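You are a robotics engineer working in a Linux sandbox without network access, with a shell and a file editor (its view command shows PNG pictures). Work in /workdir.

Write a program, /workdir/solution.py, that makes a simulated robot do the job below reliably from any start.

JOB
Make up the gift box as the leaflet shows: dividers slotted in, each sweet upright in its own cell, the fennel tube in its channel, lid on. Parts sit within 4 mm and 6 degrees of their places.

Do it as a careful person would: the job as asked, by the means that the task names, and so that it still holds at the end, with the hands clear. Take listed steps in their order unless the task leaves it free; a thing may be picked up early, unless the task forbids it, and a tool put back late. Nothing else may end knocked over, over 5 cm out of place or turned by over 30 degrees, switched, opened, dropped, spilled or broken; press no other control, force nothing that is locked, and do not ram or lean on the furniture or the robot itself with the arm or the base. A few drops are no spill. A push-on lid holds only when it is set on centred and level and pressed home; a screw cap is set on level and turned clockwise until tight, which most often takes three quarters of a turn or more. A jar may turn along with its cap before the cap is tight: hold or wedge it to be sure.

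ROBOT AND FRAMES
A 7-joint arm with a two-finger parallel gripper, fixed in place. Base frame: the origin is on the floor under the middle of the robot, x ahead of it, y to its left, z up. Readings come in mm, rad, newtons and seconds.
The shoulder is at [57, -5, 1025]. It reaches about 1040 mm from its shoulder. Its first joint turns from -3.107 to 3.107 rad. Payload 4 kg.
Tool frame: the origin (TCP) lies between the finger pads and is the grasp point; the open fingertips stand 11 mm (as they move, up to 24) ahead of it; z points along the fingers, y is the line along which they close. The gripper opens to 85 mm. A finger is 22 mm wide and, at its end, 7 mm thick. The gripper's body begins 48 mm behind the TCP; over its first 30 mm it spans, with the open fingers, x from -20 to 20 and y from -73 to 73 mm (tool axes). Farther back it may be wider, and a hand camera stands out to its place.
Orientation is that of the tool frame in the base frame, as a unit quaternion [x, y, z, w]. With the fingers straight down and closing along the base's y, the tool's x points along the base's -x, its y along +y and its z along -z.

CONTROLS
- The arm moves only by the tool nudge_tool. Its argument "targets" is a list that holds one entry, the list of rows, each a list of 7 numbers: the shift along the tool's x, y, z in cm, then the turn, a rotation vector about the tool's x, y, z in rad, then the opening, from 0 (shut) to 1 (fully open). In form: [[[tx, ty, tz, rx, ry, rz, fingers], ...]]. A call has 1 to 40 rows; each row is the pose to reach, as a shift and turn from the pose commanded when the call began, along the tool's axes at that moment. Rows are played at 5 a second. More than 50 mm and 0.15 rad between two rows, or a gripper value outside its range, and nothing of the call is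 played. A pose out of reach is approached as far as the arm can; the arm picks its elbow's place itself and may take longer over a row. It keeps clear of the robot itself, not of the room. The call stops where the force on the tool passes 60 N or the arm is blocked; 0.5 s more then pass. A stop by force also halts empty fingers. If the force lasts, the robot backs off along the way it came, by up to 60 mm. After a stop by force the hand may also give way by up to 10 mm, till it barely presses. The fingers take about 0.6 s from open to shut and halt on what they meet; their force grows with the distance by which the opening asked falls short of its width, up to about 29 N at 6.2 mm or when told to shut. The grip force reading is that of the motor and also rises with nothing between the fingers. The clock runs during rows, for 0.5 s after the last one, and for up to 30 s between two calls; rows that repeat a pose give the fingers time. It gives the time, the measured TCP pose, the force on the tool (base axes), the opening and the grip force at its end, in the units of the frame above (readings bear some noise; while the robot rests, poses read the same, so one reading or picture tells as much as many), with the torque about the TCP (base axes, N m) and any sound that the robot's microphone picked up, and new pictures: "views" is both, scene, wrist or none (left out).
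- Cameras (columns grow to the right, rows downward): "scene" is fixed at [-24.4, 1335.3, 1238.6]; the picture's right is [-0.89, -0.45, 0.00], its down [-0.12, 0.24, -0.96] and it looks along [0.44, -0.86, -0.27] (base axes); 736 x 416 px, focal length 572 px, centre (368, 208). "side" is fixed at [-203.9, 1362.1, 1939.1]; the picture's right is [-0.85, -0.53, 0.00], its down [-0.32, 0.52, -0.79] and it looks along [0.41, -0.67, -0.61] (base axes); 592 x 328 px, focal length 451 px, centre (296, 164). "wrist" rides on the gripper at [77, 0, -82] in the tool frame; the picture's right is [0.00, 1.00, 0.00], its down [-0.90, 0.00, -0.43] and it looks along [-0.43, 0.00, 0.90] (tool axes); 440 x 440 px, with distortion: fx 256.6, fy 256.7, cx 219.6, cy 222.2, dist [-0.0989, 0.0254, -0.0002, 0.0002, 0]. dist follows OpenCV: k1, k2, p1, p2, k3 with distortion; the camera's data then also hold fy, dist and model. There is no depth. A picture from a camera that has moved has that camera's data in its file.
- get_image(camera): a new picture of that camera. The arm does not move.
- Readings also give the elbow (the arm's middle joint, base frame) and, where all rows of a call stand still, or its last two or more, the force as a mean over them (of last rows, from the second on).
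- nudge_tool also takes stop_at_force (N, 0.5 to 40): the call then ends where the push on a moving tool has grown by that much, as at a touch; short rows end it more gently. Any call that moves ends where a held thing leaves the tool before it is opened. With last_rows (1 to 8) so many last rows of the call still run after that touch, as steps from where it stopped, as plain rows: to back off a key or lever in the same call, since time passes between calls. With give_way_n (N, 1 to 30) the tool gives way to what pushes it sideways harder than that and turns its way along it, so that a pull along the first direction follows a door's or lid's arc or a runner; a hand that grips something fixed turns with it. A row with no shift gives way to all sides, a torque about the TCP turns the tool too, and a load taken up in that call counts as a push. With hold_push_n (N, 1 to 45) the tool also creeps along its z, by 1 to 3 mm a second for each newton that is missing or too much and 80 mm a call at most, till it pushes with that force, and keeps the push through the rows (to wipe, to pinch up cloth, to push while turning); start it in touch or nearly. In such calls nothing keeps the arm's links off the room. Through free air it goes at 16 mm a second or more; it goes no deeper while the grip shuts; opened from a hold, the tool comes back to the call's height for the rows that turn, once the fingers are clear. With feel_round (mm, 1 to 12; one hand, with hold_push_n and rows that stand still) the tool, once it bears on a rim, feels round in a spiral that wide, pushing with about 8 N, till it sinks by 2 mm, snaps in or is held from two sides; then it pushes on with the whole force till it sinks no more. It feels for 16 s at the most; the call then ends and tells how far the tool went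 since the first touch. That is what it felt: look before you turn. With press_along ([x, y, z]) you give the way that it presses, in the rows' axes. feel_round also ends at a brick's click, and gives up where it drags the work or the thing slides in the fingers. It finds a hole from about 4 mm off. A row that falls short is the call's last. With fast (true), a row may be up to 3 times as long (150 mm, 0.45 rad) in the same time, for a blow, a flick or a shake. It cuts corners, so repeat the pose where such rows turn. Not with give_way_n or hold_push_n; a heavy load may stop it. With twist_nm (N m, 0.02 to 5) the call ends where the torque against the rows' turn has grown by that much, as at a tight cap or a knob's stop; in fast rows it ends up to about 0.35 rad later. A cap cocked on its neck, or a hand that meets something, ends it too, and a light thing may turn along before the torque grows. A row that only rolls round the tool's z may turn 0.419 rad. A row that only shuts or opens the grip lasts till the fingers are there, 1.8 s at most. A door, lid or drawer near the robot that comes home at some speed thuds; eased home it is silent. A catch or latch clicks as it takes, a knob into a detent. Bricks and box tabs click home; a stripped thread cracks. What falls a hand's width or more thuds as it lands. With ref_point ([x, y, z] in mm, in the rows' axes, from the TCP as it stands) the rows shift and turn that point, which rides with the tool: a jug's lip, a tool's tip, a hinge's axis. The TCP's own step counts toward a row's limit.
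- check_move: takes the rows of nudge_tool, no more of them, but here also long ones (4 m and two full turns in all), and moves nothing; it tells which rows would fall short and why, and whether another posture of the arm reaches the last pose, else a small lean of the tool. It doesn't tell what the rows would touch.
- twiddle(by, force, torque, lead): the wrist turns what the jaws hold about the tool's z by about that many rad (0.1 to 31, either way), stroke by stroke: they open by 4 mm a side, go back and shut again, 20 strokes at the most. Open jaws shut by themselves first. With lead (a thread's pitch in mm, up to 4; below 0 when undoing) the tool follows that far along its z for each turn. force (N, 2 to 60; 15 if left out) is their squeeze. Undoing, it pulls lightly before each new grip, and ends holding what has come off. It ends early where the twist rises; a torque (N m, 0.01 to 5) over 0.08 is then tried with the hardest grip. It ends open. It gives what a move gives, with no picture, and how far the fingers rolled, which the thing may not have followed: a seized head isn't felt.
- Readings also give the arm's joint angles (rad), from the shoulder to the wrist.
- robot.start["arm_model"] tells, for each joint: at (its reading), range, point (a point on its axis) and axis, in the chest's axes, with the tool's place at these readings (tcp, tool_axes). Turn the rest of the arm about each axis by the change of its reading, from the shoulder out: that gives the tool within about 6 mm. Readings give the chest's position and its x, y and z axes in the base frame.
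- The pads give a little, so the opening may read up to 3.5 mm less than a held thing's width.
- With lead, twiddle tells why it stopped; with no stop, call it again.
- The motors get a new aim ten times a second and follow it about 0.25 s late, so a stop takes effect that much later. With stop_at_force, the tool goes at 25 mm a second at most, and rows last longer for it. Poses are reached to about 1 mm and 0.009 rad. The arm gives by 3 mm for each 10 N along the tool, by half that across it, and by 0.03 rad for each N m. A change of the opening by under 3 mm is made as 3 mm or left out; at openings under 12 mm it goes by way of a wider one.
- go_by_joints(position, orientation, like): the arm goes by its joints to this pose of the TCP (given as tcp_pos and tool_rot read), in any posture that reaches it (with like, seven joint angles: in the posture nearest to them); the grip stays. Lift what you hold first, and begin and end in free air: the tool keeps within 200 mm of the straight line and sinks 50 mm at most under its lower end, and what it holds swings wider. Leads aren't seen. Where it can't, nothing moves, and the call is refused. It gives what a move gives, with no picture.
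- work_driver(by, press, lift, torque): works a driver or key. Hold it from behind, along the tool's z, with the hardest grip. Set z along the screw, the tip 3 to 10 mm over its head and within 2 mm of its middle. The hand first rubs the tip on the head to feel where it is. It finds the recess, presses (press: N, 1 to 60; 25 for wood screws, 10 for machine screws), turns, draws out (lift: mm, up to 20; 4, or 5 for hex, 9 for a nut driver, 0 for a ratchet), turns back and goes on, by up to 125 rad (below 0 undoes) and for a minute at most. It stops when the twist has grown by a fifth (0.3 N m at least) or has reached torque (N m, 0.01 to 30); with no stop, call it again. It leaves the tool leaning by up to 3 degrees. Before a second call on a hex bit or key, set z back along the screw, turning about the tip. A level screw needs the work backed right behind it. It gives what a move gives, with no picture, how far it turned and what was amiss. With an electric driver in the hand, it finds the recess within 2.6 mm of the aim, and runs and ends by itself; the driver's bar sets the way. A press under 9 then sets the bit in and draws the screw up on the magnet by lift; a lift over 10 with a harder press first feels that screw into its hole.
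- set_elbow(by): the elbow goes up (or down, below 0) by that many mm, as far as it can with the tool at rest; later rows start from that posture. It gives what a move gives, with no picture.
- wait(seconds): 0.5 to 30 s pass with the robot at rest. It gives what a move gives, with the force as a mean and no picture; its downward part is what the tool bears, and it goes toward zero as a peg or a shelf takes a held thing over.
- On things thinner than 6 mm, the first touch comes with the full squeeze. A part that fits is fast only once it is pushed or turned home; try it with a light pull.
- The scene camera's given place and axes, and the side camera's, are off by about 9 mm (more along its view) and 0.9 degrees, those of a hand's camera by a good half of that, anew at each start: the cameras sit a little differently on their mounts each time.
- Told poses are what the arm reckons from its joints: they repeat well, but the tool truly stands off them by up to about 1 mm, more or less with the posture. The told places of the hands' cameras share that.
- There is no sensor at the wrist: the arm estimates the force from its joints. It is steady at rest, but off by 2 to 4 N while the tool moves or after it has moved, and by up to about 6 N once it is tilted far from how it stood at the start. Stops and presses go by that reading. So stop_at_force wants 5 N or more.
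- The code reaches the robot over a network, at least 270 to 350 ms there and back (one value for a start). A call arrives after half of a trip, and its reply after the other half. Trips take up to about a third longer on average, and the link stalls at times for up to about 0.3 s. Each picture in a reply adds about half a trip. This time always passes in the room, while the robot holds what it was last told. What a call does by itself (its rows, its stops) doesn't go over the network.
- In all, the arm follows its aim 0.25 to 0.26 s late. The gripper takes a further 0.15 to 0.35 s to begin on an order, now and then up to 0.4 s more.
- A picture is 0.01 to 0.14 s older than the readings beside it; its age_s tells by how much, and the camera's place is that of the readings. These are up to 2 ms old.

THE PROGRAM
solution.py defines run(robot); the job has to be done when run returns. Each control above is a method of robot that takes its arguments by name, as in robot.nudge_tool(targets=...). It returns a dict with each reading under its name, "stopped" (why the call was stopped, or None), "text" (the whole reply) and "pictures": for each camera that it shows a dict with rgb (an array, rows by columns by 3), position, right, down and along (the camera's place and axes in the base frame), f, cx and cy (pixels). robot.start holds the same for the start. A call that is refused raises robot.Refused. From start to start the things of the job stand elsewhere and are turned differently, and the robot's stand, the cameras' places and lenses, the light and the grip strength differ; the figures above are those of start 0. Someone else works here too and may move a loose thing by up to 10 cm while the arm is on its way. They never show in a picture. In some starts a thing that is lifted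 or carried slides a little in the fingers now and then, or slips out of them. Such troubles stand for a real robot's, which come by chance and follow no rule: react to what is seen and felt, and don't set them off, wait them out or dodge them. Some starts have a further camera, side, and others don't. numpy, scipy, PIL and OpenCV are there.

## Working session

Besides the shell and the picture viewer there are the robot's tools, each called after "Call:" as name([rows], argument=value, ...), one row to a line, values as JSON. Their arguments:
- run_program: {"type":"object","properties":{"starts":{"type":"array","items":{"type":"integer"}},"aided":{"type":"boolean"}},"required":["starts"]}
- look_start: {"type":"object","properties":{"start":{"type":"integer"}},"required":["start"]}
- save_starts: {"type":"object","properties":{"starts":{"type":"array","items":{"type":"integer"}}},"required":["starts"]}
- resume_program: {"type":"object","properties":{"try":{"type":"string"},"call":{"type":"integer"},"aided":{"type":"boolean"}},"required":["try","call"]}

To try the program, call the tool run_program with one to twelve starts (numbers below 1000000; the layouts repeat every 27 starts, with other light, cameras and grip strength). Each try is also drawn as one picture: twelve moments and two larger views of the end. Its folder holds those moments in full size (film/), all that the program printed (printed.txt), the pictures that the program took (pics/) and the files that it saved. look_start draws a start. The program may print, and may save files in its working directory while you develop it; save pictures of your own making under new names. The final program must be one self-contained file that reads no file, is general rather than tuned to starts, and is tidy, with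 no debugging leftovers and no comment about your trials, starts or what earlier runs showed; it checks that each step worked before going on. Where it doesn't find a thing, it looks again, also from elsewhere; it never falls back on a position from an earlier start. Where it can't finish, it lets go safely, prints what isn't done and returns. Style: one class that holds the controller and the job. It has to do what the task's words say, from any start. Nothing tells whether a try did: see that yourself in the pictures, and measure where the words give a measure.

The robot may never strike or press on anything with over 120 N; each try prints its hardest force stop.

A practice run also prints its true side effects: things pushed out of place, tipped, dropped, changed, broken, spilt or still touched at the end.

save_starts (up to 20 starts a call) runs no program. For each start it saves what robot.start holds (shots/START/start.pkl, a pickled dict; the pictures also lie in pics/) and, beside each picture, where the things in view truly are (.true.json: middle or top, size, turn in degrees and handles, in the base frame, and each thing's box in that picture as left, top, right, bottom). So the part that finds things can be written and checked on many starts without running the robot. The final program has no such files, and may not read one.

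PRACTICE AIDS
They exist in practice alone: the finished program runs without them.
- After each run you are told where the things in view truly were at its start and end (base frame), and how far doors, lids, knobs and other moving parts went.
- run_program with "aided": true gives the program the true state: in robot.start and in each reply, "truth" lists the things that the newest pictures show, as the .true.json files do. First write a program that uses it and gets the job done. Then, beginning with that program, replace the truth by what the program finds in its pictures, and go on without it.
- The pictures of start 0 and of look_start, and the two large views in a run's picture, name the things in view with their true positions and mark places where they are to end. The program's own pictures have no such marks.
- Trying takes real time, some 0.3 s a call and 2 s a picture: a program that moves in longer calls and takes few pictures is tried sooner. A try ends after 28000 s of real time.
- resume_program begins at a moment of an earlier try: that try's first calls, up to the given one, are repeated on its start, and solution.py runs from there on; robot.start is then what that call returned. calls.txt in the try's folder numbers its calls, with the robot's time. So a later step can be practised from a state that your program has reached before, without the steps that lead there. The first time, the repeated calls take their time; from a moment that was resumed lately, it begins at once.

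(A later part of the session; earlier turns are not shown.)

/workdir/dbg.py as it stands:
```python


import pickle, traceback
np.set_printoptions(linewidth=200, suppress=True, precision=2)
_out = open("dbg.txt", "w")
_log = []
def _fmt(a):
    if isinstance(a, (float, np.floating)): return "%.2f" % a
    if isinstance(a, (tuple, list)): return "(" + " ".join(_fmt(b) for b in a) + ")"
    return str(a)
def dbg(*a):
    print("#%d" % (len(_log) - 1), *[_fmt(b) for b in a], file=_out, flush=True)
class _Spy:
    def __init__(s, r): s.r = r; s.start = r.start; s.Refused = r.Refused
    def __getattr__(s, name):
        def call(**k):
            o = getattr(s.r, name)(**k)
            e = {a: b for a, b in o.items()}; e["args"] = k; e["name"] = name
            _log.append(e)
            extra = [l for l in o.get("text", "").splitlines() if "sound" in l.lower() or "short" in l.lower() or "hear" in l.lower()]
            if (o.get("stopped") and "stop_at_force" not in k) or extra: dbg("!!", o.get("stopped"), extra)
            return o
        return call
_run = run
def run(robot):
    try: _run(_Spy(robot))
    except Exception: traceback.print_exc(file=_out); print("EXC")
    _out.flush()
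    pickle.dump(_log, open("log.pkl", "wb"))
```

View /workdir/v/a.png

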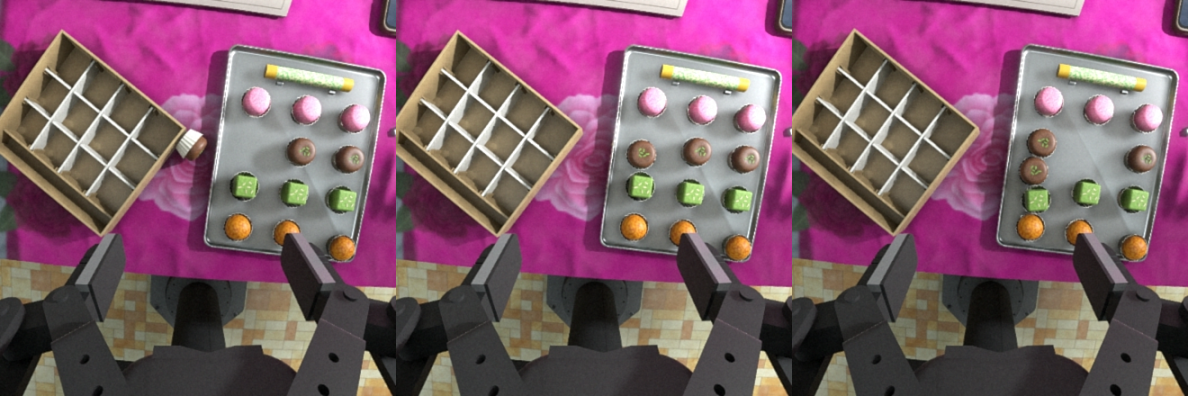

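```bash
cd /workdir && wc -l p1.py p1b.py p2.py x.py dbg.py && cat p1.py
```

```text
  678 p1.py
   83 p1b.py
  707 p2.py
   39 x.py
   29 dbg.py
 1536 total
"""Make up the gift box as the leaflet shows: dividers, sweets, fennel tube, lid.

Lengths are in mm and angles in rad. A pose is a 4 x 4 matrix in the base frame.
The box's frame has its origin in the middle of its underside, x along its long
side and y toward the channel.
"""
from types import SimpleNamespace

import cv2
import numpy as np
from scipy.ndimage import gaussian_filter1d
from scipy.optimize import least_squares
from scipy.spatial.transform import Rotation

DEG = np.pi / 180

# The workplace and the parts.
BENCH = 760.0
BOARD = BENCH + 8
TRAY = BENCH + 4
BOX_HALF = np.array([95.0, 83.0])
BOX_HEIGHT = 35.0
CARD = 3.0
CHANNEL_WALL_Y = 59.5
CHANNEL_Y = 70.5
DIVIDER_HEIGHT = 20.0
FLOOR = 4.0
GRID_TOP = FLOOR + DIVIDER_HEIGHT
LONG, SHORT = 182.0, 136.0
SWEET_WIDTH, SWEET_HEIGHT = 35.0, 28.0
SWEET_GRIPPED_AT = 12.5
SWEET_SEEN_AT = {"laddu": 14.5, "barfi": 17.0, "peda": 19.0, "pink": 19.0}
TUBE_LENGTH, TUBE_WIDTH, TUBE_CAP = 116.0, 15.5, 15.0
LID_HALF = np.array([99.5, 87.5])
LID_HEIGHT = 18.3
LID_ON = BOX_HEIGHT + 2.5
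RIBBON_HALF = 8.0

# The leaflet: where the dividers go (length, x, y, yaw) and the rows of sweets, from the channel on.
DIVIDERS = ((LONG, 0, 12, 0), (LONG, 0, -34, 0),
            (SHORT, -46, -11, 90 * DEG), (SHORT, 0, -11, 90 * DEG), (SHORT, 46, -11, 90 * DEG))
CELL_X = (-69, -23, 23, 69)
ROWS = ((35, ("laddu", "barfi", "peda", "pink")),
        (-11, ("pink", "laddu", "barfi", "peda")),
        (-57, ("peda", "pink", "laddu", "barfi")))
CELLS = [(kind, (x, y)) for y, kinds in ROWS for x, kind in zip(CELL_X, kinds)]

# The arm and the hand.
SHOULDER = np.array([60.0, 0.0, 1025.0])
WRIST_TO_TCP = 310.0
LONGEST_STRETCH = 716.0
CAMERA_IN_TOOL = np.array([77.0, 0.0, -82.0])
FULL_OPENING = 85.0
TRAVEL_HEIGHT = BENCH + 110
CARRY_HEIGHT = BENCH + BOX_HEIGHT + 8
SURVEY_SPOTS = ((540, 170), (540, -110), (540, 470))
RIGHTING_PITCHES = np.array([12, 25, 35, 45, 55]) * DEG
TRIES = 4


# ---------------------------------------------------------------- geometry

def wrap(angle, period=2 * np.pi):
    return (angle + period / 2) % period - period / 2


def pose(xyz=(0, 0, 0), yaw=0.0, turn=None):
    """A pose from a place and either a yaw or a rotation vector."""
    result = np.eye(4)
    result[:3, :3] = Rotation.from_rotvec([0, 0, yaw] if turn is None else turn).as_matrix()
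    result[:3, 3] = xyz
    return result


def inverse(frame):
    return np.linalg.inv(frame)


def apply(frame, points):
    return np.asarray(points, float) @ frame[:3, :3].T + frame[:3, 3]


def yaw_of(frame):
    return np.arctan2(frame[1, 0], frame[0, 0])


def tilt_of(frame):
    return np.arccos(np.clip(frame[2, 2], -1, 1))


def turn_of(frame):
    return Rotation.from_matrix(frame[:3, :3]).as_rotvec()


def shifted(frame, dx=0.0, dy=0.0, dz=0.0):
    return pose((dx, dy, dz)) @ frame


def apart(a, b):
    return np.linalg.norm(a[:3, 3] - b[:3, 3])


def aligned(frame, like, period=np.pi):
    """The frame, turned about its z by whole periods to point most like another."""
    return frame @ pose(yaw=period * np.round(wrap(yaw_of(like) - yaw_of(frame)) / period))


def corners(xs, ys, zs):
    return np.array([(x, y, z) for x in xs for y in ys for z in zs], float)


def tip_length(opening):
    """How far the fingertips stand ahead of the TCP; they swing on 57.5 mm links."""
    return np.sqrt(57.5 ** 2 - (opening / 2 - 5.5) ** 2) - 33.0


def bearing(point):
    """The direction from the shoulder to a point."""
    return np.arctan2(point[1] - SHOULDER[1], point[0] - SHOULDER[0])


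def outward(yaw, point, period=np.pi):
    """Of the yaws that differ from this one by whole periods, the one that points most away from the robot."""
    return bearing(point) + wrap(yaw - bearing(point), period)


def hand_axes(heading, pitch, roll=0.0):
    """Fingers down and the camera toward the heading; a pitch above 0 turns the fingers that way too."""
    return pose(yaw=heading) @ pose(turn=(np.pi, 0, 0)) @ pose(turn=(0, pitch, 0)) @ pose(turn=(roll, 0, 0))


def hand_pose(tips, axes, opening):
    """The tool's pose with the middle of its fingertips at a point."""
    return pose(tips) @ axes @ pose((0, 0, -tip_length(opening)))


def heading_and_lean(tool):
    """Splits the tool's orientation into a heading and a lean, a level rotation vector."""
    axis = np.cross([0, 0, -1], tool[:3, 2])
    lean = axis / np.sinc(np.arccos(np.clip(-tool[2, 2], -1, 1)) / np.pi)
    return yaw_of(pose(turn=-lean) @ tool), lean


def in_reach(tool, rise=0.0):
    wrist = apply(tool, (0, 0, -WRIST_TO_TCP)) + [0, 0, rise]
    return np.linalg.norm(wrist - SHOULDER) <= LONGEST_STRETCH


def twist(tool):
    """How far the camera is turned from facing away from the robot."""
    return abs(wrap(heading_and_lean(tool)[0] - bearing(tool[:3, 3])))


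def eye_pose(point, height, heading, pitch, back=0.0):
    """A tool pose in reach with the camera that high over a point, and that far back from it."""
    away = pose(yaw=bearing(point))[:3, 0]
    for extra in range(60):
        axes = hand_axes(heading, min(pitch + extra * DEG, max(pitch, 28 * DEG)))
        eye = np.add(point, [0, 0, height]) - back * pose(yaw=heading)[:3, 0] - 4 * extra * away
        tool = pose(eye) @ axes @ pose(-CAMERA_IN_TOOL)
        if in_reach(tool):
            break
    return tool


# ---------------------------------------------------------------- pictures

def make_view(picture, mount, tool, opening):
    """A wrist picture with its corrected camera pose and a mask of what the fingers leave free."""
    told = pose(picture["position"])
    axes = np.column_stack([picture["right"], picture["down"], picture["along"]])
    told[:3, :3] = Rotation.from_matrix(axes).as_matrix()
    rgb = np.asarray(picture["rgb"], np.float32)
    view = SimpleNamespace(
        rgb=rgb, told=told, camera=told @ mount, tool=tool,
        lens=np.array([[picture["f"], 0, picture["cx"]],
                       [0, picture.get("fy", picture["f"]), picture["cy"]], [0, 0, 1]]),
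        dist=np.array(picture.get("dist", np.zeros(5)), float),
        free=np.zeros(rgb.shape[:2], np.uint8))
    view.free[2:int(0.9 * rgb.shape[0]), 2:-2] = 1
    tip = tip_length(opening)
    for side in (-1, 1):
        inner = side * (opening / 2 - 2)
        hide(view, apply(tool, corners((-13, 13), (inner, inner + side * 17), (tip + 2, tip - 45))))
        hide(view, apply(tool, corners((-20, 20), (inner - side * 8, side * 75), (tip - 47, -48))))
    return view


def project(view, points):
    local = apply(inverse(view.camera), points)
    depth = np.maximum(local[..., 2], 1.0)
    x, y = local[..., 0] / depth, local[..., 1] / depth
    r2 = np.minimum(x * x + y * y, 2.5)
    k1, k2, p1, p2, k3 = view.dist
    radial = 1 + r2 * (k1 + r2 * (k2 + r2 * k3))
    u = x * radial + 2 * p1 * x * y + p2 * (r2 + 2 * x * x)
    v = y * radial + 2 * p2 * x * y + p1 * (r2 + 2 * y * y)
    return np.stack([u, v], -1) * np.diag(view.lens)[:2] + view.lens[:2, 2]


def hide(view, points):
    """Marks the outline of these points as covered."""
    outline = cv2.convexHull(np.clip(project(view, points), -3000, 3000).astype(np.int32))
    cv2.fillConvexPoly(view.free, outline, 0)


def sample(view, points):
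    """The colours at a 2-D array of points, and whether each is in free sight."""
    where = np.clip(project(view, points), -3000, 3000).astype(np.float32)
    colours = cv2.remap(view.rgb, where, None, cv2.INTER_CUBIC)
    return np.maximum(colours, 0), cv2.remap(view.free, where, None, cv2.INTER_NEAREST) > 0


def grid(half_x, half_y, step):
    nx, ny = int(half_x / step), int(half_y / step)
    return np.meshgrid(np.arange(-nx, nx + 1) * step, np.arange(-ny, ny + 1) * step)


def plan(view, frame, half_x, half_y, step):
    """The picture as it falls on the x-y plane of a frame: colours, sight mask, x and y."""
    x, y = grid(half_x, half_y, step)
    colours, seen = sample(view, apply(frame, np.stack([x, y, 0 * x], -1)))
    return colours, seen, x, y


def ramp(value, zero, one):
    return np.clip((value - zero) / (one - zero), 0, 1)


def likeness(colours, material):
    """From 0 to 1: how much each colour looks like the material."""
    colours = np.ascontiguousarray(colours, np.float32)
    hue, sat, val = np.moveaxis(cv2.cvtColor(colours + 1, cv2.COLOR_RGB2HSV), -1, 0)

    def near(middle, half, soft):
        return ramp(np.abs(wrap(hue - middle, 360)), half + soft, half)

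    if material == "card":
        return near(35, 15, 12) * ramp(sat, 0.14, 0.26)
    if material == "white":
        return ramp(sat, 0.30, 0.16) * ramp(val, 50, 110)
    if material == "ribbon":
        return near(0, 9, 9) * ramp(sat, 0.40, 0.58) * ramp(val, 25, 45)
    if material == "laddu":
        return near(29, 8, 5) * ramp(sat, 0.58, 0.68) * ramp(val, 60, 90)
    if material == "barfi":
        return near(88, 24, 14) * ramp(sat, 0.20, 0.32) * ramp(val, 25, 50)
    if material == "peda":
        return near(17, 9, 5) * ramp(sat, 0.22, 0.34) * ramp(sat, 0.80, 0.70) * ramp(val, 20, 35)
    if material == "sprinkle":
        return near(75, 32, 8) * ramp(sat, 0.25, 0.35)
    if material == "pink":
        return near(330, 16, 10) * ramp(sat, 0.08, 0.16) * ramp(sat, 0.66, 0.54) * ramp(val, 70, 110)
    if material == "cap":
        return near(46, 7, 4) * ramp(sat, 0.42, 0.55) * ramp(val, 50, 90)
    return near(85, 35, 15) * ramp(sat, 0.08, 0.16) * ramp(val, 60, 100)  # fennel


def mean_over(mask):
    return mask.astype(np.float32) / max(1, mask.sum())


def sweep(layers, template, reach, step, yaws):
    """Slides a template over plan layers at each yaw. Gives, per cell, the best score and its yaw."""
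    x, y = grid(reach, reach, step)
    best = np.full(layers[0].shape, -np.inf, np.float32)
    best_yaw = np.zeros(layers[0].shape)
    for yaw in yaws:
        u, v = np.cos(yaw) * x + np.sin(yaw) * y, np.cos(yaw) * y - np.sin(yaw) * x
        score = sum(cv2.filter2D(layer.astype(np.float32), -1, kernel, borderType=cv2.BORDER_CONSTANT)
                    for layer, kernel in zip(layers, template(u, v)))
        best_yaw[score > best] = yaw
        best = np.maximum(best, score)
    return best, best_yaw


def peak(score, yaws, x, y, centre, z):
    """The best cell of a sweep: its score and pose."""
    at = np.unravel_index(np.argmax(score), score.shape)
    return float(score[at]), pose((centre[0] + x[at], centre[1] + y[at], z), yaws[at])


# ---------------------------------------------------------------- edges

def find_edges(view, frame, edges, span, material=None, chunk=10.0):
    """Looks for a model's straight edges within span of where the frame puts them.

    An edge is (axis, place, z, start, end, side): the line where that axis equals place.
    With a material, it is where the material ends toward side; without, any step in colour.
    Gives one row per piece found: its ray in the camera's axes, axis, place and z.
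    """
    step = max(0.2, span / 16)
    offsets = np.arange(-span - 1.6, span + 1.61, step)
    inside = np.abs(offsets) <= span
    hits = []
    for axis, place, z, start, end, side in edges:
        pieces = max(1, int((end - start) / chunk))
        along = start + (np.arange(pieces * 6) + 0.5) * (end - start) / (pieces * 6)
        points = np.full((len(along), len(offsets), 3), float(z))
        points[..., axis] = place + offsets
        points[..., 1 - axis] = along[:, None]
        colours, seen = sample(view, apply(frame, points))
        profiles = colours.reshape(pieces, 6, -1, 3).mean(1)
        seen = seen.reshape(pieces, -1).all(1)
        if material:
            slope = -side * gaussian_filter1d(likeness(profiles, material), 0.7 / step, 1, order=1) / step
            least = 0.12
        else:
            slope = np.linalg.norm(gaussian_filter1d(profiles, 0.3 / step, 1, order=1), axis=2) / step
            least = 7.0
        for piece in np.flatnonzero(seen):
            i = np.argmax(np.where(inside, slope[piece], -np.inf))
            before, top, after = slope[piece, i - 1:i + 2]
            if top < least or top < before or top < after:
                continue
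            point = points[piece * 6:piece * 6 + 6, i].mean(0)
            point[axis] += step * 0.5 * (before - after) / min(before - 2 * top + after, -1e-9)
            ray = apply(inverse(view.camera) @ frame, point)
            hits.append([*ray / np.linalg.norm(ray), axis, place, z])
    return np.array(hits).reshape(-1, 6)


def edge_errors(camera, frame, hits):
    """How far each piece of edge lies from its line in the model."""
    local = inverse(frame) @ camera
    rays = hits[:, :3] @ local[:3, :3].T
    points = local[:3, 3] + rays * ((hits[:, 5] - local[2, 3]) / rays[:, 2])[:, None]
    return np.where(hits[:, 3] == 0, points[:, 0], points[:, 1]) - hits[:, 4]


def fit_edges(view, frame, hits, tolerance, slack):
    """Moves a frame onto its edges. Slack is the likely error in x, y, z and about these axes."""
    slack = np.asarray(slack, float)

    def moved(change):
        return frame @ pose(change[:3] * slack[:3], turn=change[3:] * slack[3:])

    def errors(change):
        misfit = edge_errors(view.camera, moved(change), hits) / tolerance
        return np.r_[np.sign(misfit) * np.sqrt(np.log1p(misfit ** 2)), 1.5 * change]

    return moved(least_squares(errors, np.zeros(6)).x)


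# ---------------------------------------------------------------- the box

def rim_edges(half, z, margin):
    return [(axis, side * half[axis], z, margin - half[1 - axis], half[1 - axis] - margin, side)
            for axis in (0, 1) for side in (-1, 1)]


def over_box(box, x, y):
    local = apply(inverse(box), np.stack([x, y, 0 * x], -1))
    return np.all(np.abs(local[..., :2]) < BOX_HALF, -1)


def box_outline(view, box):
    """The edges that part the box from the cloth: its rim, or the foot of a wall that faces the camera."""
    eye = apply(inverse(box), view.camera[:3, 3])
    return [(axis, place, 0.0 if side * (eye[axis] - place) > 0 else z, start, end, side)
            for axis, place, z, start, end, side in rim_edges(BOX_HALF, BOX_HEIGHT, 5)]


def box_edges(view, box):
    """The rim's edges, but for those that are seen too close to another one."""
    eye = apply(inverse(box), view.camera[:3, 3])
    outer = [edge for edge in rim_edges(BOX_HALF, BOX_HEIGHT, 5)
             if not -1 < edge[5] * (eye[edge[0]] - edge[1]) < 12]
    return outer + rim_edges(BOX_HALF - CARD, BOX_HEIGHT, 3)


def refine_box(view, box, span=9.0, lift=0.6):
    """The box's pose from its rim, near a guess. None if too little of the rim is there."""
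    for reach in (span, 3.0):
        hits = find_edges(view, box, box_outline(view, box), reach, "card")
        if len(hits) < 10:
            return None
        box = fit_edges(view, box, hits, reach / 4, (10, 10, lift, 0, 0, 0.1))
    for reach, tolerance in ((1.5, 0.5), (1.1, 0.25)):
        hits = find_edges(view, box, box_edges(view, box), reach)
< truncated lines 388-390 >
...lift / 200, 0.03))
    hits = hits[np.abs(edge_errors(view.camera, box, hits)) < 0.6]
    if min(np.sum(hits[:, 3] == 0), np.sum(hits[:, 3] == 1)) < 6 or len(hits) < 24:
        return None
    return SimpleNamespace(pose=box, hits=hits)


def search_box(view, centre, radius):
    """The best place for an open box round a point: score and pose, with the channel on either side."""
    step, reach = 2.5, 140
    rim, seen, x, y = plan(view, pose((*centre[:2], BENCH + BOX_HEIGHT)), radius + reach, radius + reach, step)
    foot, foot_seen, _, _ = plan(view, pose((*centre[:2], BENCH)), radius + reach, radius + reach, step)
    card = likeness(rim, "card") * 2 - 1
    beyond = np.minimum(card, likeness(foot, "card") * 2 - 1)

    def template(u, v):
        out = np.maximum(np.abs(u) - BOX_HALF[0], np.abs(v) - BOX_HALF[1])
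        inside = 0.8 * mean_over((out < -5) & (out > -35)) + 0.2 * mean_over((out < 0) & (out > -6))
        outside = 0.8 * mean_over((out > 6) & (out < 13)) + 0.2 * mean_over((out > 0) & (out < 6))
        return inside / 2, -outside / 2, -mean_over(out < -5) * 6

    ribbon = cv2.erode(likeness(rim, "ribbon"), np.ones((2, 2)))
    layers = (card * seen, beyond * (seen & foot_seen), ribbon * seen)
    score, yaws = sweep(layers, template, reach, step, np.arange(0, 180, 3) * DEG)
    return peak(np.where(np.hypot(x, y) <= radius, score, -1), yaws, x, y, centre, BENCH)


def channel_side(view, box):
    """Above 0 where the channel's wall shows on the frame's +y side, below 0 on the other."""
    strengths = []
    for side in (1, -1):
        colours, seen, _, y = plan(view, box @ pose((0, side * CHANNEL_WALL_Y, GRID_TOP)), 80, 4, 0.5)
        shade = np.log(cv2.blur(colours.sum(2), (12, 1)) + 10)
        steps = np.abs(shade[3:] - shade[:-3]).max(0)[seen.all(0)]
        strengths.append(np.percentile(steps, 25) if len(steps) > 80 else np.nan)
    return strengths[0] - strengths[1]


def calibrate(sightings, mount, box):
    """The camera's true place on the hand, from edges of the same box seen from several sides.

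    A sighting is a view and a fit. Gives the mount, the box's pose and the worst view's misfit.
    """
    def solved(change):
        return (mount @ pose(change[:3], turn=change[3:6] / 200),
                pose((*box[:2, 3] + change[6:8], BENCH), yaw_of(box) + change[8] / 200))

    def misfits(change):
        new_mount, new_box = solved(change)
        return [edge_errors(view.told @ new_mount, aligned(new_box, fit.pose), fit.hits) for view, fit in sightings]

    change = least_squares(lambda c: np.concatenate(misfits(c) + [0.05 * c[:6]]), np.zeros(9),
                           loss="soft_l1", f_scale=0.3).x
    return *solved(change), max(np.median(np.abs(errors)) for errors in misfits(change))


# ---------------------------------------------------------------- the dividers

def search_divider(view, centre, radius, length, box):
    """A divider that stands on the card-coloured board: score and the pose of its top edge."""
    step, reach = 2.0, 120
    top = BOARD + DIVIDER_HEIGHT
    colours, seen, x, y = plan(view, pose((*centre[:2], top)), radius + reach, radius + reach, step)
    blue = np.log(colours[..., 2] + 12)
    lines = ramp(blue - cv2.morphologyEx(blue, cv2.MORPH_OPEN, np.ones((7, 7))), 0.1, 0.5)
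    lines = cv2.dilate(lines * likeness(colours, "white"), np.ones((2, 2))) * seen
    board = likeness(colours, "card") * seen

    def template(u, v):
        u, v = np.abs(u) - length / 2, np.abs(v)
        past = (u > 5) & (u < 20) & (v < 3)
        beside = (u < 0) & (v > 9) & (v < 16)
        return mean_over((u < 0) & (v < 1.5)) - 0.6 * mean_over(past) - 0.5 * mean_over(beside), 0.5 * mean_over(beside)

    score, yaws = sweep([lines, np.minimum(board * 1.5, 1) - 1], template, reach, step, np.arange(0, 180, 2) * DEG)
    wanted = (np.hypot(x, y) <= radius) & ~over_box(box, centre[0] + x, centre[1] + y)
    return peak(np.where(wanted, score, -1), yaws, x, y, centre, top)


def half_crossing(values, places, start, way, level):
    """Where the values first fall below level, going from start in the given way."""
    i = start
    while 0 <= i + way < len(values) and values[i + way] >= level:
        i += way
    if not 0 <= i + way < len(values):
        return None
    return places[i] + (places[i + way] - places[i]) * (values[i] - level) / max(values[i] - values[i + way], 1e-6)


def shows_divider(view, top, length):
    """Whether a thin white edge runs along the frame's x axis."""
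    colours, seen, _, y = plan(view, top, length / 2 - 6, 14, 1.0)
    white = likeness(1.5 * colours, "white")
    across = np.abs(y[:, 0])
    on, beside = white[across <= 1].max(0), white[across >= 10].mean(0)
    return np.mean(on > 0.5) > 0.85 and beside.mean() < 0.5


def trace_divider(view, frame, length, span=8.0, start=None):
    """Follows a divider's white top edge, which should run along the frame's x axis.

    Gives the frame moved onto it, its two ends along x (None where hidden) and the share of
    its length that showed; or None if it isn't there.
    """
    start = -length / 2 if start is None else start
    step = 0.25
    for reach in (span, 2.5):
        colours, seen, x, y = plan(view, frame, length / 2 + 16, reach + 5, step)
        blue = cv2.blur(colours[..., 2], (17, 1))
        band = cv2.blur(blue, (1, 9))
        ridge = band - np.maximum(np.roll(band, 13, 0), np.roll(band, -13, 0))
        ridge[np.abs(y) > reach] = 0
        found, tried = [], 0
        for column in np.flatnonzero((x[0] > start + 4) & (x[0] < length / 2 - 4))[::12]:
            row = np.argmax(ridge[:, column])
            if not seen[max(row - 14, 0):row + 15, column].all():
                continue
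            tried += 1
            profile = blue[:, column]
            if ridge[row, column] < max(8, 0.1 * profile[row]):
                continue
            sides = [half_crossing(profile, y[:, 0], row, way, (profile[row] + profile[row + 14 * way]) / 2)
                     for way in (-1, 1)]
            if None not in sides and 1.8 < sides[1] - sides[0] < 6:
                found.append((x[0, column], np.mean(sides)))
        if len(found) < 5:
            return None
        along, across = np.array(found).T
        first, second = np.triu_indices(len(along), 2)
        slope = np.median((across[second] - across[first]) / (along[second] - along[first]))
        line = least_squares(lambda c: c[0] + c[1] * along - across, [np.median(across - slope * along), slope],
                             loss="cauchy", f_scale=0.25)
        frame = frame @ pose((0, line.x[0], 0), np.arctan(line.x[1]))
    share = np.sum(np.abs(line.fun) < 0.7) / tried
    colours, seen, x, _ = plan(view, frame, length / 2 + 16, 0.8, step)
    blue, seen, x = colours[..., 2].mean(0), seen.all(0), x[0]
    white = likeness(colours, "white").mean(0)
    ends = []
    for way in (-1, 1):
        zone = np.abs(x - way * length / 2) < 13
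        drop = -way * gaussian_filter1d(blue, 2.5, order=1) * np.roll(gaussian_filter1d(white, 3), way * 9)
        at = np.argmax(np.where(zone, drop, 0))
        good = drop[at] > 1.0 and seen[at - 8:at + 9].all() and way * length / 2 >= start
        ends.append(half_crossing(blue, x, at - way * 7, way, (blue[at - 7] + blue[at + 7]) / 2) if good else None)
    return SimpleNamespace(pose=frame, ends=ends, share=share)


# ---------------------------------------------------------------- the sweets and the tube

def search_sweets(view, kind, centre, radius):
    """The sweets of one kind round a point, as (score, pose of the underside), the best first."""
    step = 1.5
    colours, seen, x, y = plan(view, pose((*centre[:2], TRAY + SWEET_SEEN_AT[kind])), radius + 30, radius + 30, step)
    sprinkled = 8.5 if kind == "peda" else 0.0

    def template(u, v):
        r = np.hypot(u, v)
        return [mean_over((r >= sprinkled) & (r < 13)) - 1.5 * mean_over((r > 19) & (r < 25))]

    score, _ = sweep([likeness(colours, kind) * seen], template, 26, step, [0.0])
    if sprinkled:
        score *= ramp(cv2.blur(likeness(colours, "sprinkle"), (9, 9)), 0.03, 0.2)
    score[np.hypot(x, y) > radius] = -1
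    found = []
    while score.max() > 0.35 and len(found) < 12:
        at = np.unravel_index(np.argmax(score), score.shape)
        found.append((float(score[at]), pose((centre[0] + x[at], centre[1] + y[at], TRAY))))
        score[np.hypot(x - x[at], y - y[at]) < 28] = -1
    return found


def refine_sweet(view, kind, place, shaded=False):
    """A sweet's pose from the outline of its colour; the yaw is that of a barfi's sides. None if it isn't there."""
    step = 0.4
    top_only = kind == "barfi" and not shaded
    colours, seen, x, y = plan(view, pose(place + [0, 0, SWEET_SEEN_AT[kind] + 6 * top_only]), 30, 30, step)
    colours = cv2.GaussianBlur(colours, (0, 0), 1.5)
    like = likeness(colours * (2.5 if shaded else 1.5), kind) * seen
    core = (like > 0.5) & (np.hypot(x, y) < 13)
    if core.sum() * step ** 2 < 100:
        return None
    if top_only:
        brightness = colours.sum(2)
        like *= ramp(brightness / np.median(brightness[core]), 0.45, 0.65)

    def template(u, v):
        r = np.hypot(u, v)
        return [(np.clip((15.8 - r) / 3, -1, 1) * (r > 10) * (r < 21)).astype(np.float32)]

    score, _ = sweep([like], template, 21, step, [0.0])
    at = np.unravel_index(np.argmax(np.where(np.hypot(x, y) < 9, score, -np.inf)), score.shape)
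    offsets = (x - x[at]) + 1j * (y - y[at])
    r = np.abs(offsets)
    refine_sweet.body = like[(r > 9) & (r < 12.5)].mean() - like[(r > 19) & (r < 22)].mean()  # DBG
    if like[(r > 9) & (r < 12.5)].mean() - like[(r > 19) & (r < 22)].mean() < (0.5 if shaded else 0.7):
        return None
    yaw = np.angle(-np.sum((like * offsets ** 4)[r < 19])) / 4
    return pose(place + [x[at], y[at], 0], yaw)


def ground_at(view, place):
    """The height that a loose sweet stands at: that of the tray where bare steel is round it, else of the bench."""
    colours, seen, x, y = plan(view, pose(place), 28, 28, 2.0)
    saturation = 1 - colours.min(2) / (colours.max(2) + 1)
    return TRAY if np.mean(saturation[seen & (np.hypot(x, y) > 23)] < 0.22) > 0.35 else BENCH


def search_tube(view, centre, radius, z=TRAY + TUBE_WIDTH / 2):
    """The fennel tube round a point: score and the pose of its middle."""
    step, reach = 1.5, 75
    colours, seen, x, y = plan(view, pose((*centre[:2], z)), radius + reach, radius + reach, step)
    cap, fennel = likeness(colours, "cap") * seen, likeness(colours, "fennel") * seen
    inner = TUBE_LENGTH / 2 - TUBE_CAP

    def template(u, v):
        caps = (np.abs(u) > inner) & (np.abs(u) < TUBE_LENGTH / 2) & (np.abs(v) < 6)
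        body = (np.abs(u) < inner) & (np.abs(v) < 6)
        beside = (np.abs(u) < TUBE_LENGTH / 2 + 8) & (np.abs(v) > 10) & (np.abs(v) < 16)
        return ((mean_over(caps) - mean_over(body) - mean_over(beside)) / 2,
                (mean_over(body) - mean_over(beside)) / 2)

    score, yaws = sweep([cap, fennel], template, reach, step, np.arange(0, 180, 3) * DEG)
    return peak(np.where(np.hypot(x, y) <= radius, score, -1), yaws, x, y, centre, z)


def refine_tube(view, tube):
    """The tube's pose from its yellow caps: across from their middles, along from where they meet the fennel."""
    step, joint = 0.4, TUBE_LENGTH / 2 - TUBE_CAP
    for _ in range(2):
        marks = []
        for way in (-1, 1):
            frame = tube @ pose((way * joint, 0, TUBE_WIDTH / 2))
            colours, seen, x, _ = plan(view, frame, 16, 2.5, step)
            yellow = np.log((colours[..., 0].mean(0) + 6) / (colours[..., 2].mean(0) + 6))
            rise = way * gaussian_filter1d(yellow, 0.8 / step, order=1) / step
            at = np.argmax(np.where((np.abs(x[0]) < 12) & seen.all(0), rise, 0))
            frame = tube @ pose((way * (joint + TUBE_CAP / 2) + x[0, at], 0, 0))
            colours, seen, _, y = plan(view, frame, 10, 14, step)
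            cap = likeness(2 * cv2.GaussianBlur(colours, (0, 0), 1.5), "cap") * seen
            cap = cap[:, cap.sum(0) > 0.7 * cap.sum(0).max()].mean(1) if cap.any() else cap[:, 0]
            if rise[at] < 0.12 or cap.sum() * step < 7:
                return None
            marks.append(apply(frame, (0, np.average(y[:, 0], weights=cap), 0)))
        line = marks[1] - marks[0]
        tube = pose(np.mean(marks, 0), np.arctan2(line[1], line[0]))
    refine_tube.length = np.linalg.norm(line)  # DBG
    return tube if abs(np.linalg.norm(line) - TUBE_LENGTH + TUBE_CAP) < 8 else None


# ---------------------------------------------------------------- the lid

def search_lid(view, centre, radius, z=BOARD + LID_HEIGHT):
    """The lid by its crossed ribbons: score and the pose of the middle of its top."""
    step, reach = 2.5, 120
    colours, seen, x, y = plan(view, pose((*centre[:2], z)), radius + reach, radius + reach, step)

    def template(u, v):
        u, v = np.abs(u), np.abs(v)
        on_lid = (u < LID_HALF[0]) & (v < LID_HALF[1])
        arms = on_lid & (np.minimum(u, v) < RIBBON_HALF)
        flanks = on_lid & (np.minimum(u, v) > RIBBON_HALF + 3) & (np.minimum(u, v) < 25) & (np.hypot(u, v) > 25)
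        past = ~on_lid & (np.minimum(u, v) < RIBBON_HALF) & (np.maximum(u, v) < 112)
        return mean_over(arms) - mean_over(flanks) - 0.2 * mean_over(past), 0.5 * mean_over(flanks)

    layers = likeness(colours, "ribbon") * seen, likeness(colours, "card") * seen - 1
    score, yaws = sweep(layers, template, reach, step, np.arange(0, 180, 3) * DEG)
    return peak(np.where(np.hypot(x, y) <= radius, score, -1), yaws, x, y, centre, z)


def ribbon_edges():
    edges = []
    for axis in (0, 1):
        end = LID_HALF[1 - axis] - 3
        for side in (-1, 1):
            edges += [(axis, side * RIBBON_HALF, 0.0, -end, -26, side), (axis, side * RIBBON_HALF, 0.0, 26, end, side)]
    return edges


def refine_lid(view, lid, span=9.0, slack=(10, 10, 4, 0.06, 0.06, 0.1)):
    """The lid's pose, tilt included, from its ribbons and the edges of its top."""
    ends = [(axis, side * LID_HALF[axis], 0.0, -5, 5, side) for axis in (0, 1) for side in (-1, 1)]
    for reach in (span, 4.0):
        hits = np.vstack([find_edges(view, lid, ribbon_edges(), reach, "ribbon"),
                          find_edges(view, lid, ends, reach, "ribbon", chunk=2.5)])
        if len(hits) < 12:
            return None
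        lid = fit_edges(view, lid, hits, reach / 4, slack)
    for reach, tolerance in ((2.5, 0.6), (1.3, 0.25)):
        hits = find_edges(view, lid, ribbon_edges() + rim_edges(LID_HALF, 0.0, 4), reach)
        if len(hits) < 20:
            return None
        lid = fit_edges(view, lid, hits, tolerance, slack)
    hits = hits[np.abs(edge_errors(view.camera, lid, hits)) < 0.7]
    if min(np.sum(hits[:, 3] == 0), np.sum(hits[:, 3] == 1)) < 8:
        return None
    return SimpleNamespace(pose=lid, hits=hits)
```

```bash
cd /workdir && cat p1b.py && cat x.py dbg.py b.sh bx.sh
```

```text
# ---------------------------------------------------------------- things that have fallen

def turned_shape(profile):
    """The surface of a round thing. The profile's rows are radius, height and the material up to the next row."""
    points, areas, materials = [], [], []
    for (r0, z0, material), (r1, z1, _) in zip(profile, profile[1:]):
        rings = int(np.ceil(np.hypot(r1 - r0, z1 - z0) / 4.0)) if material else 0
        for share in (np.arange(rings) + 0.5) / rings:
            r, z = r0 + share * (r1 - r0), z0 + share * (z1 - z0)
            count = max(8, int(1.2 * r))
            for angle in (np.arange(count) + share) * 2 * np.pi / count:
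                points.append(apply(pose(yaw=angle), (r, 0, z)))
                areas.append(apply(pose(yaw=angle), (z1 - z0, 0, r0 - r1)) * 2 * np.pi * r / count / rings)
                materials.append(material)
    return SimpleNamespace(points=np.array(points), areas=np.array(areas), materials=np.array(materials))


def sweet_shape(kind):
    """A sweet in its paper cup, about its middle."""
    body = {"laddu": ((14.5, 0), (13, 6.3), (8.3, 11.8), (0, 14)),
            "barfi": ((13.5, 0), (13.5, 12.5), (12, 14), (0, 14)),
            "peda": ((14.8, 0), (14.5, 9.5), (10, 13.7), (6, 14)),
            "pink": ((14.8, 0), (14.5, 9.5), (10, 13.7), (0, 14))}[kind]
    cup = ((0, -14, "white"), (13.7, -14, "white"), (17.5, -0.5, None))
    return turned_shape((*cup, *((r, z, kind) for r, z in body)))


def strokes(length):
    """Kernels with one straight line each."""
    x, y = grid(length / 2, length / 2, 1.0)
    return [((np.abs(np.cos(a) * y - np.sin(a) * x) < 0.6) & (np.hypot(x, y) <= length / 2)).astype(np.uint8)
            for a in np.arange(0, 180, 22.5) * DEG]


def evidence(view, material, too_big):
    """Per pixel, from -1 against the material to 1 for it; 0 in patches that one of the kernels fits into."""
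    colours = cv2.GaussianBlur(view.rgb, (0, 0), 1.0)
    like = likeness(1.5 * colours, material)
    layer = like * (colours[..., 2] + 1 if material == "white" else 1)
    closed = cv2.dilate(layer, np.ones((3, 3)))
    background = np.max([cv2.morphologyEx(closed, cv2.MORPH_OPEN, kernel) for kernel in too_big], 0)
    standing_out = ramp(background / (layer + 1e-3), 0.9, 0.6) * (0.7 if material == "white" else 1)
    return (like * (1 + standing_out) - 1) * view.free


def fit_shape(views, shape, too_big, places, turns):
    """The pose at which a shape best explains several views, evolved from many guesses: score and pose."""
    names, material = np.unique(shape.materials, return_inverse=True)
    maps = [np.array([evidence(view, name, too_big) for name in names]) for view in views]
    size = np.linalg.norm(shape.areas, axis=1).sum() / 4

    def scores(places, turns):
        axes = turns.as_matrix().transpose(0, 2, 1)
        points, areas = shape.points @ axes + places[:, None], shape.areas @ axes
        total = 0.0
        for view, layers in zip(views, maps):
            toward = view.camera[:3, 3] - places
            shown = np.maximum(areas @ (toward / np.linalg.norm(toward, axis=1)[:, None])[..., None], 0)[..., 0]
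            at = np.clip(np.rint(project(view, points)), 0, np.array(view.free.shape[::-1]) - 1).astype(int)
            total = total + (shown * layers[material, at[..., 1], at[..., 0]]).sum(1)
        return total / (size * len(views))

    random = np.random.default_rng(0)
    reach = np.sqrt(np.mean(shape.points ** 2, 0).sum() - np.mean(shape.points ** 2, 0))
    for spread in np.geomspace(4.0, 0.4, 10):
        score = np.concatenate([scores(places[i:i + 1000], turns[i:i + 1000]) for i in range(0, len(places), 1000)])
        best = np.argsort(-score)[:int(25 * spread)]
        result = pose(places[best[0]], turn=turns[best[0]].as_rotvec())
        parents = np.resize(best, 900)
        noise = random.normal(size=(900, 6)) * spread * (np.arange(900) >= len(best))[:, None]
        places = places[parents] + noise[:, :3] * [0.7, 0.7, 1.5]
        turns = turns[parents] * Rotation.from_rotvec(noise[:, 3:] / reach)
    return score.max(), result


def fit_sweet(views, kind, centre, radius):
    """A sweet that lies anyhow round a point: score and the pose of its middle."""
    random = np.random.default_rng(0)
    count = int(3 * radius ** 2)
    places = random.uniform((*centre[:2] - radius, BENCH + 14), (*centre[:2] + radius, BENCH + 52), (count, 3))
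    return fit_shape(views, sweet_shape(kind), strokes(76), places, Rotation.random(count, random))

def drop_at(p, goal, step=25.0):
    """Carries toward the goal and beyond, opening so that the load leaves about there."""
    d = (goal - p.aim)[:3, 3]; d[2] = 0; d /= np.linalg.norm(d)
    start = pose(-3 * step * d) @ goal
    p.move(start, step=step)
    if not p.load: return
    poses = [pose(k * step * d) @ start for k in range(1, 5)]
    poses += poses[-1:] * 3
    rows = [[*(inverse(p.aim) @ e)[:3, 3] / 10, *turn_of(inverse(p.aim) @ e), (p.opening + (12 if k >= 1 else 0)) / 85] for k, e in enumerate(poses)]
    p.read(p.robot.nudge_tool(targets=[np.array(rows).tolist()], views="none"))
    p.load.last_at = (p.tool @ p.load.held)[:3, 3]
    p.aim = p.tool; p.load = None; p.opening += 12
    dbg("DROP", goal[:3, 3], p.tool[:3, 3], (p.reply["stopped"] or "")[:40])
    p.rise(25)

class Clumsy(GiftBoxPacker):
    dropped = set()
    def hover(self, place, bottom, go):
        if self.load and self.load.name in SWEET_SEEN_AT:
            goal = place(self.load.held); cell = apply(inverse(self.box), (goal @ self.load.held)[:3, 3])
            key = tuple(np.round(cell[:2] / 23).astype(int))
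            if key not in self.dropped:
                self.dropped.add(key)
                rng = np.random.default_rng(int(abs(goal[0, 3]) * 10))
                goal = shifted(goal, dz=self.aim[2, 3] - goal[2, 3])
                d = (self.aim - goal)[:3, 3]; d /= np.linalg.norm(d)
                inside = [k for k in range(0, 300, 2) if over_box(self.box, *((goal @ self.load.held)[:2, 3] + k * d[:2]))]
                drop_at(self, pose(d * rng.uniform(0, max(inside) + 12)) @ goal)
                return None
        return super().hover(place, bottom, go)

def run(robot):
    p = Clumsy(robot)
    p.survey(); p.calibrate_camera(); p.check_box()
    dbg([p.divider_is_in(*d) for d in DIVIDERS])
    for kind, cell in p.cells_in_order() * 2:
        dbg("CELL", kind, cell)
        p.achieve(p.sweet_is_in, p.place_sweet, kind, cell)


import pickle, traceback
np.set_printoptions(linewidth=200, suppress=True, precision=2)
_out = open("dbg.txt", "w")
_log = []
def _fmt(a):
    if isinstance(a, (float, np.floating)): return "%.2f" % a
    if isinstance(a, (tuple, list)): return "(" + " ".join(_fmt(b) for b in a) + ")"
    return str(a)
def dbg(*a):
    print("#%d" % (len(_log) - 1), *[_fmt(b) for b in a], file=_out, flush=True)
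class _Spy:
    def __init__(s, r): s.r = r; s.start = r.start; s.Refused = r.Refused
    def __getattr__(s, name):
        def call(**k):
            o = getattr(s.r, name)(**k)
            e = {a: b for a, b in o.items()}; e["args"] = k; e["name"] = name
            _log.append(e)
            extra = [l for l in o.get("text", "").splitlines() if "sound" in l.lower() or "short" in l.lower() or "hear" in l.lower()]
            if (o.get("stopped") and "stop_at_force" not in k) or extra: dbg("!!", o.get("stopped"), extra)
            return o
        return call
_run = run
def run(robot):
    try: _run(_Spy(robot))
    except Exception: traceback.print_exc(file=_out); print("EXC")
    _out.flush()
    pickle.dump(_log, open("log.pkl", "wb"))
#!/bin/bash
cd /workdir
if [ "$1" = final ]; then cat p1.py p1b.py p2.py | grep -v '# DBG$' > solution.py; else cat p1.py p1b.py p2.py dbg.py > solution.py; fi
python3 -c "import ast;ast.parse(open('solution.py').read())"
#!/bin/bash
cd /workdir; cat p1.py p1b.py p2.py x.py dbg.py > solution.py; python3 -c "import ast;ast.parse(open('solution.py').read())"
```

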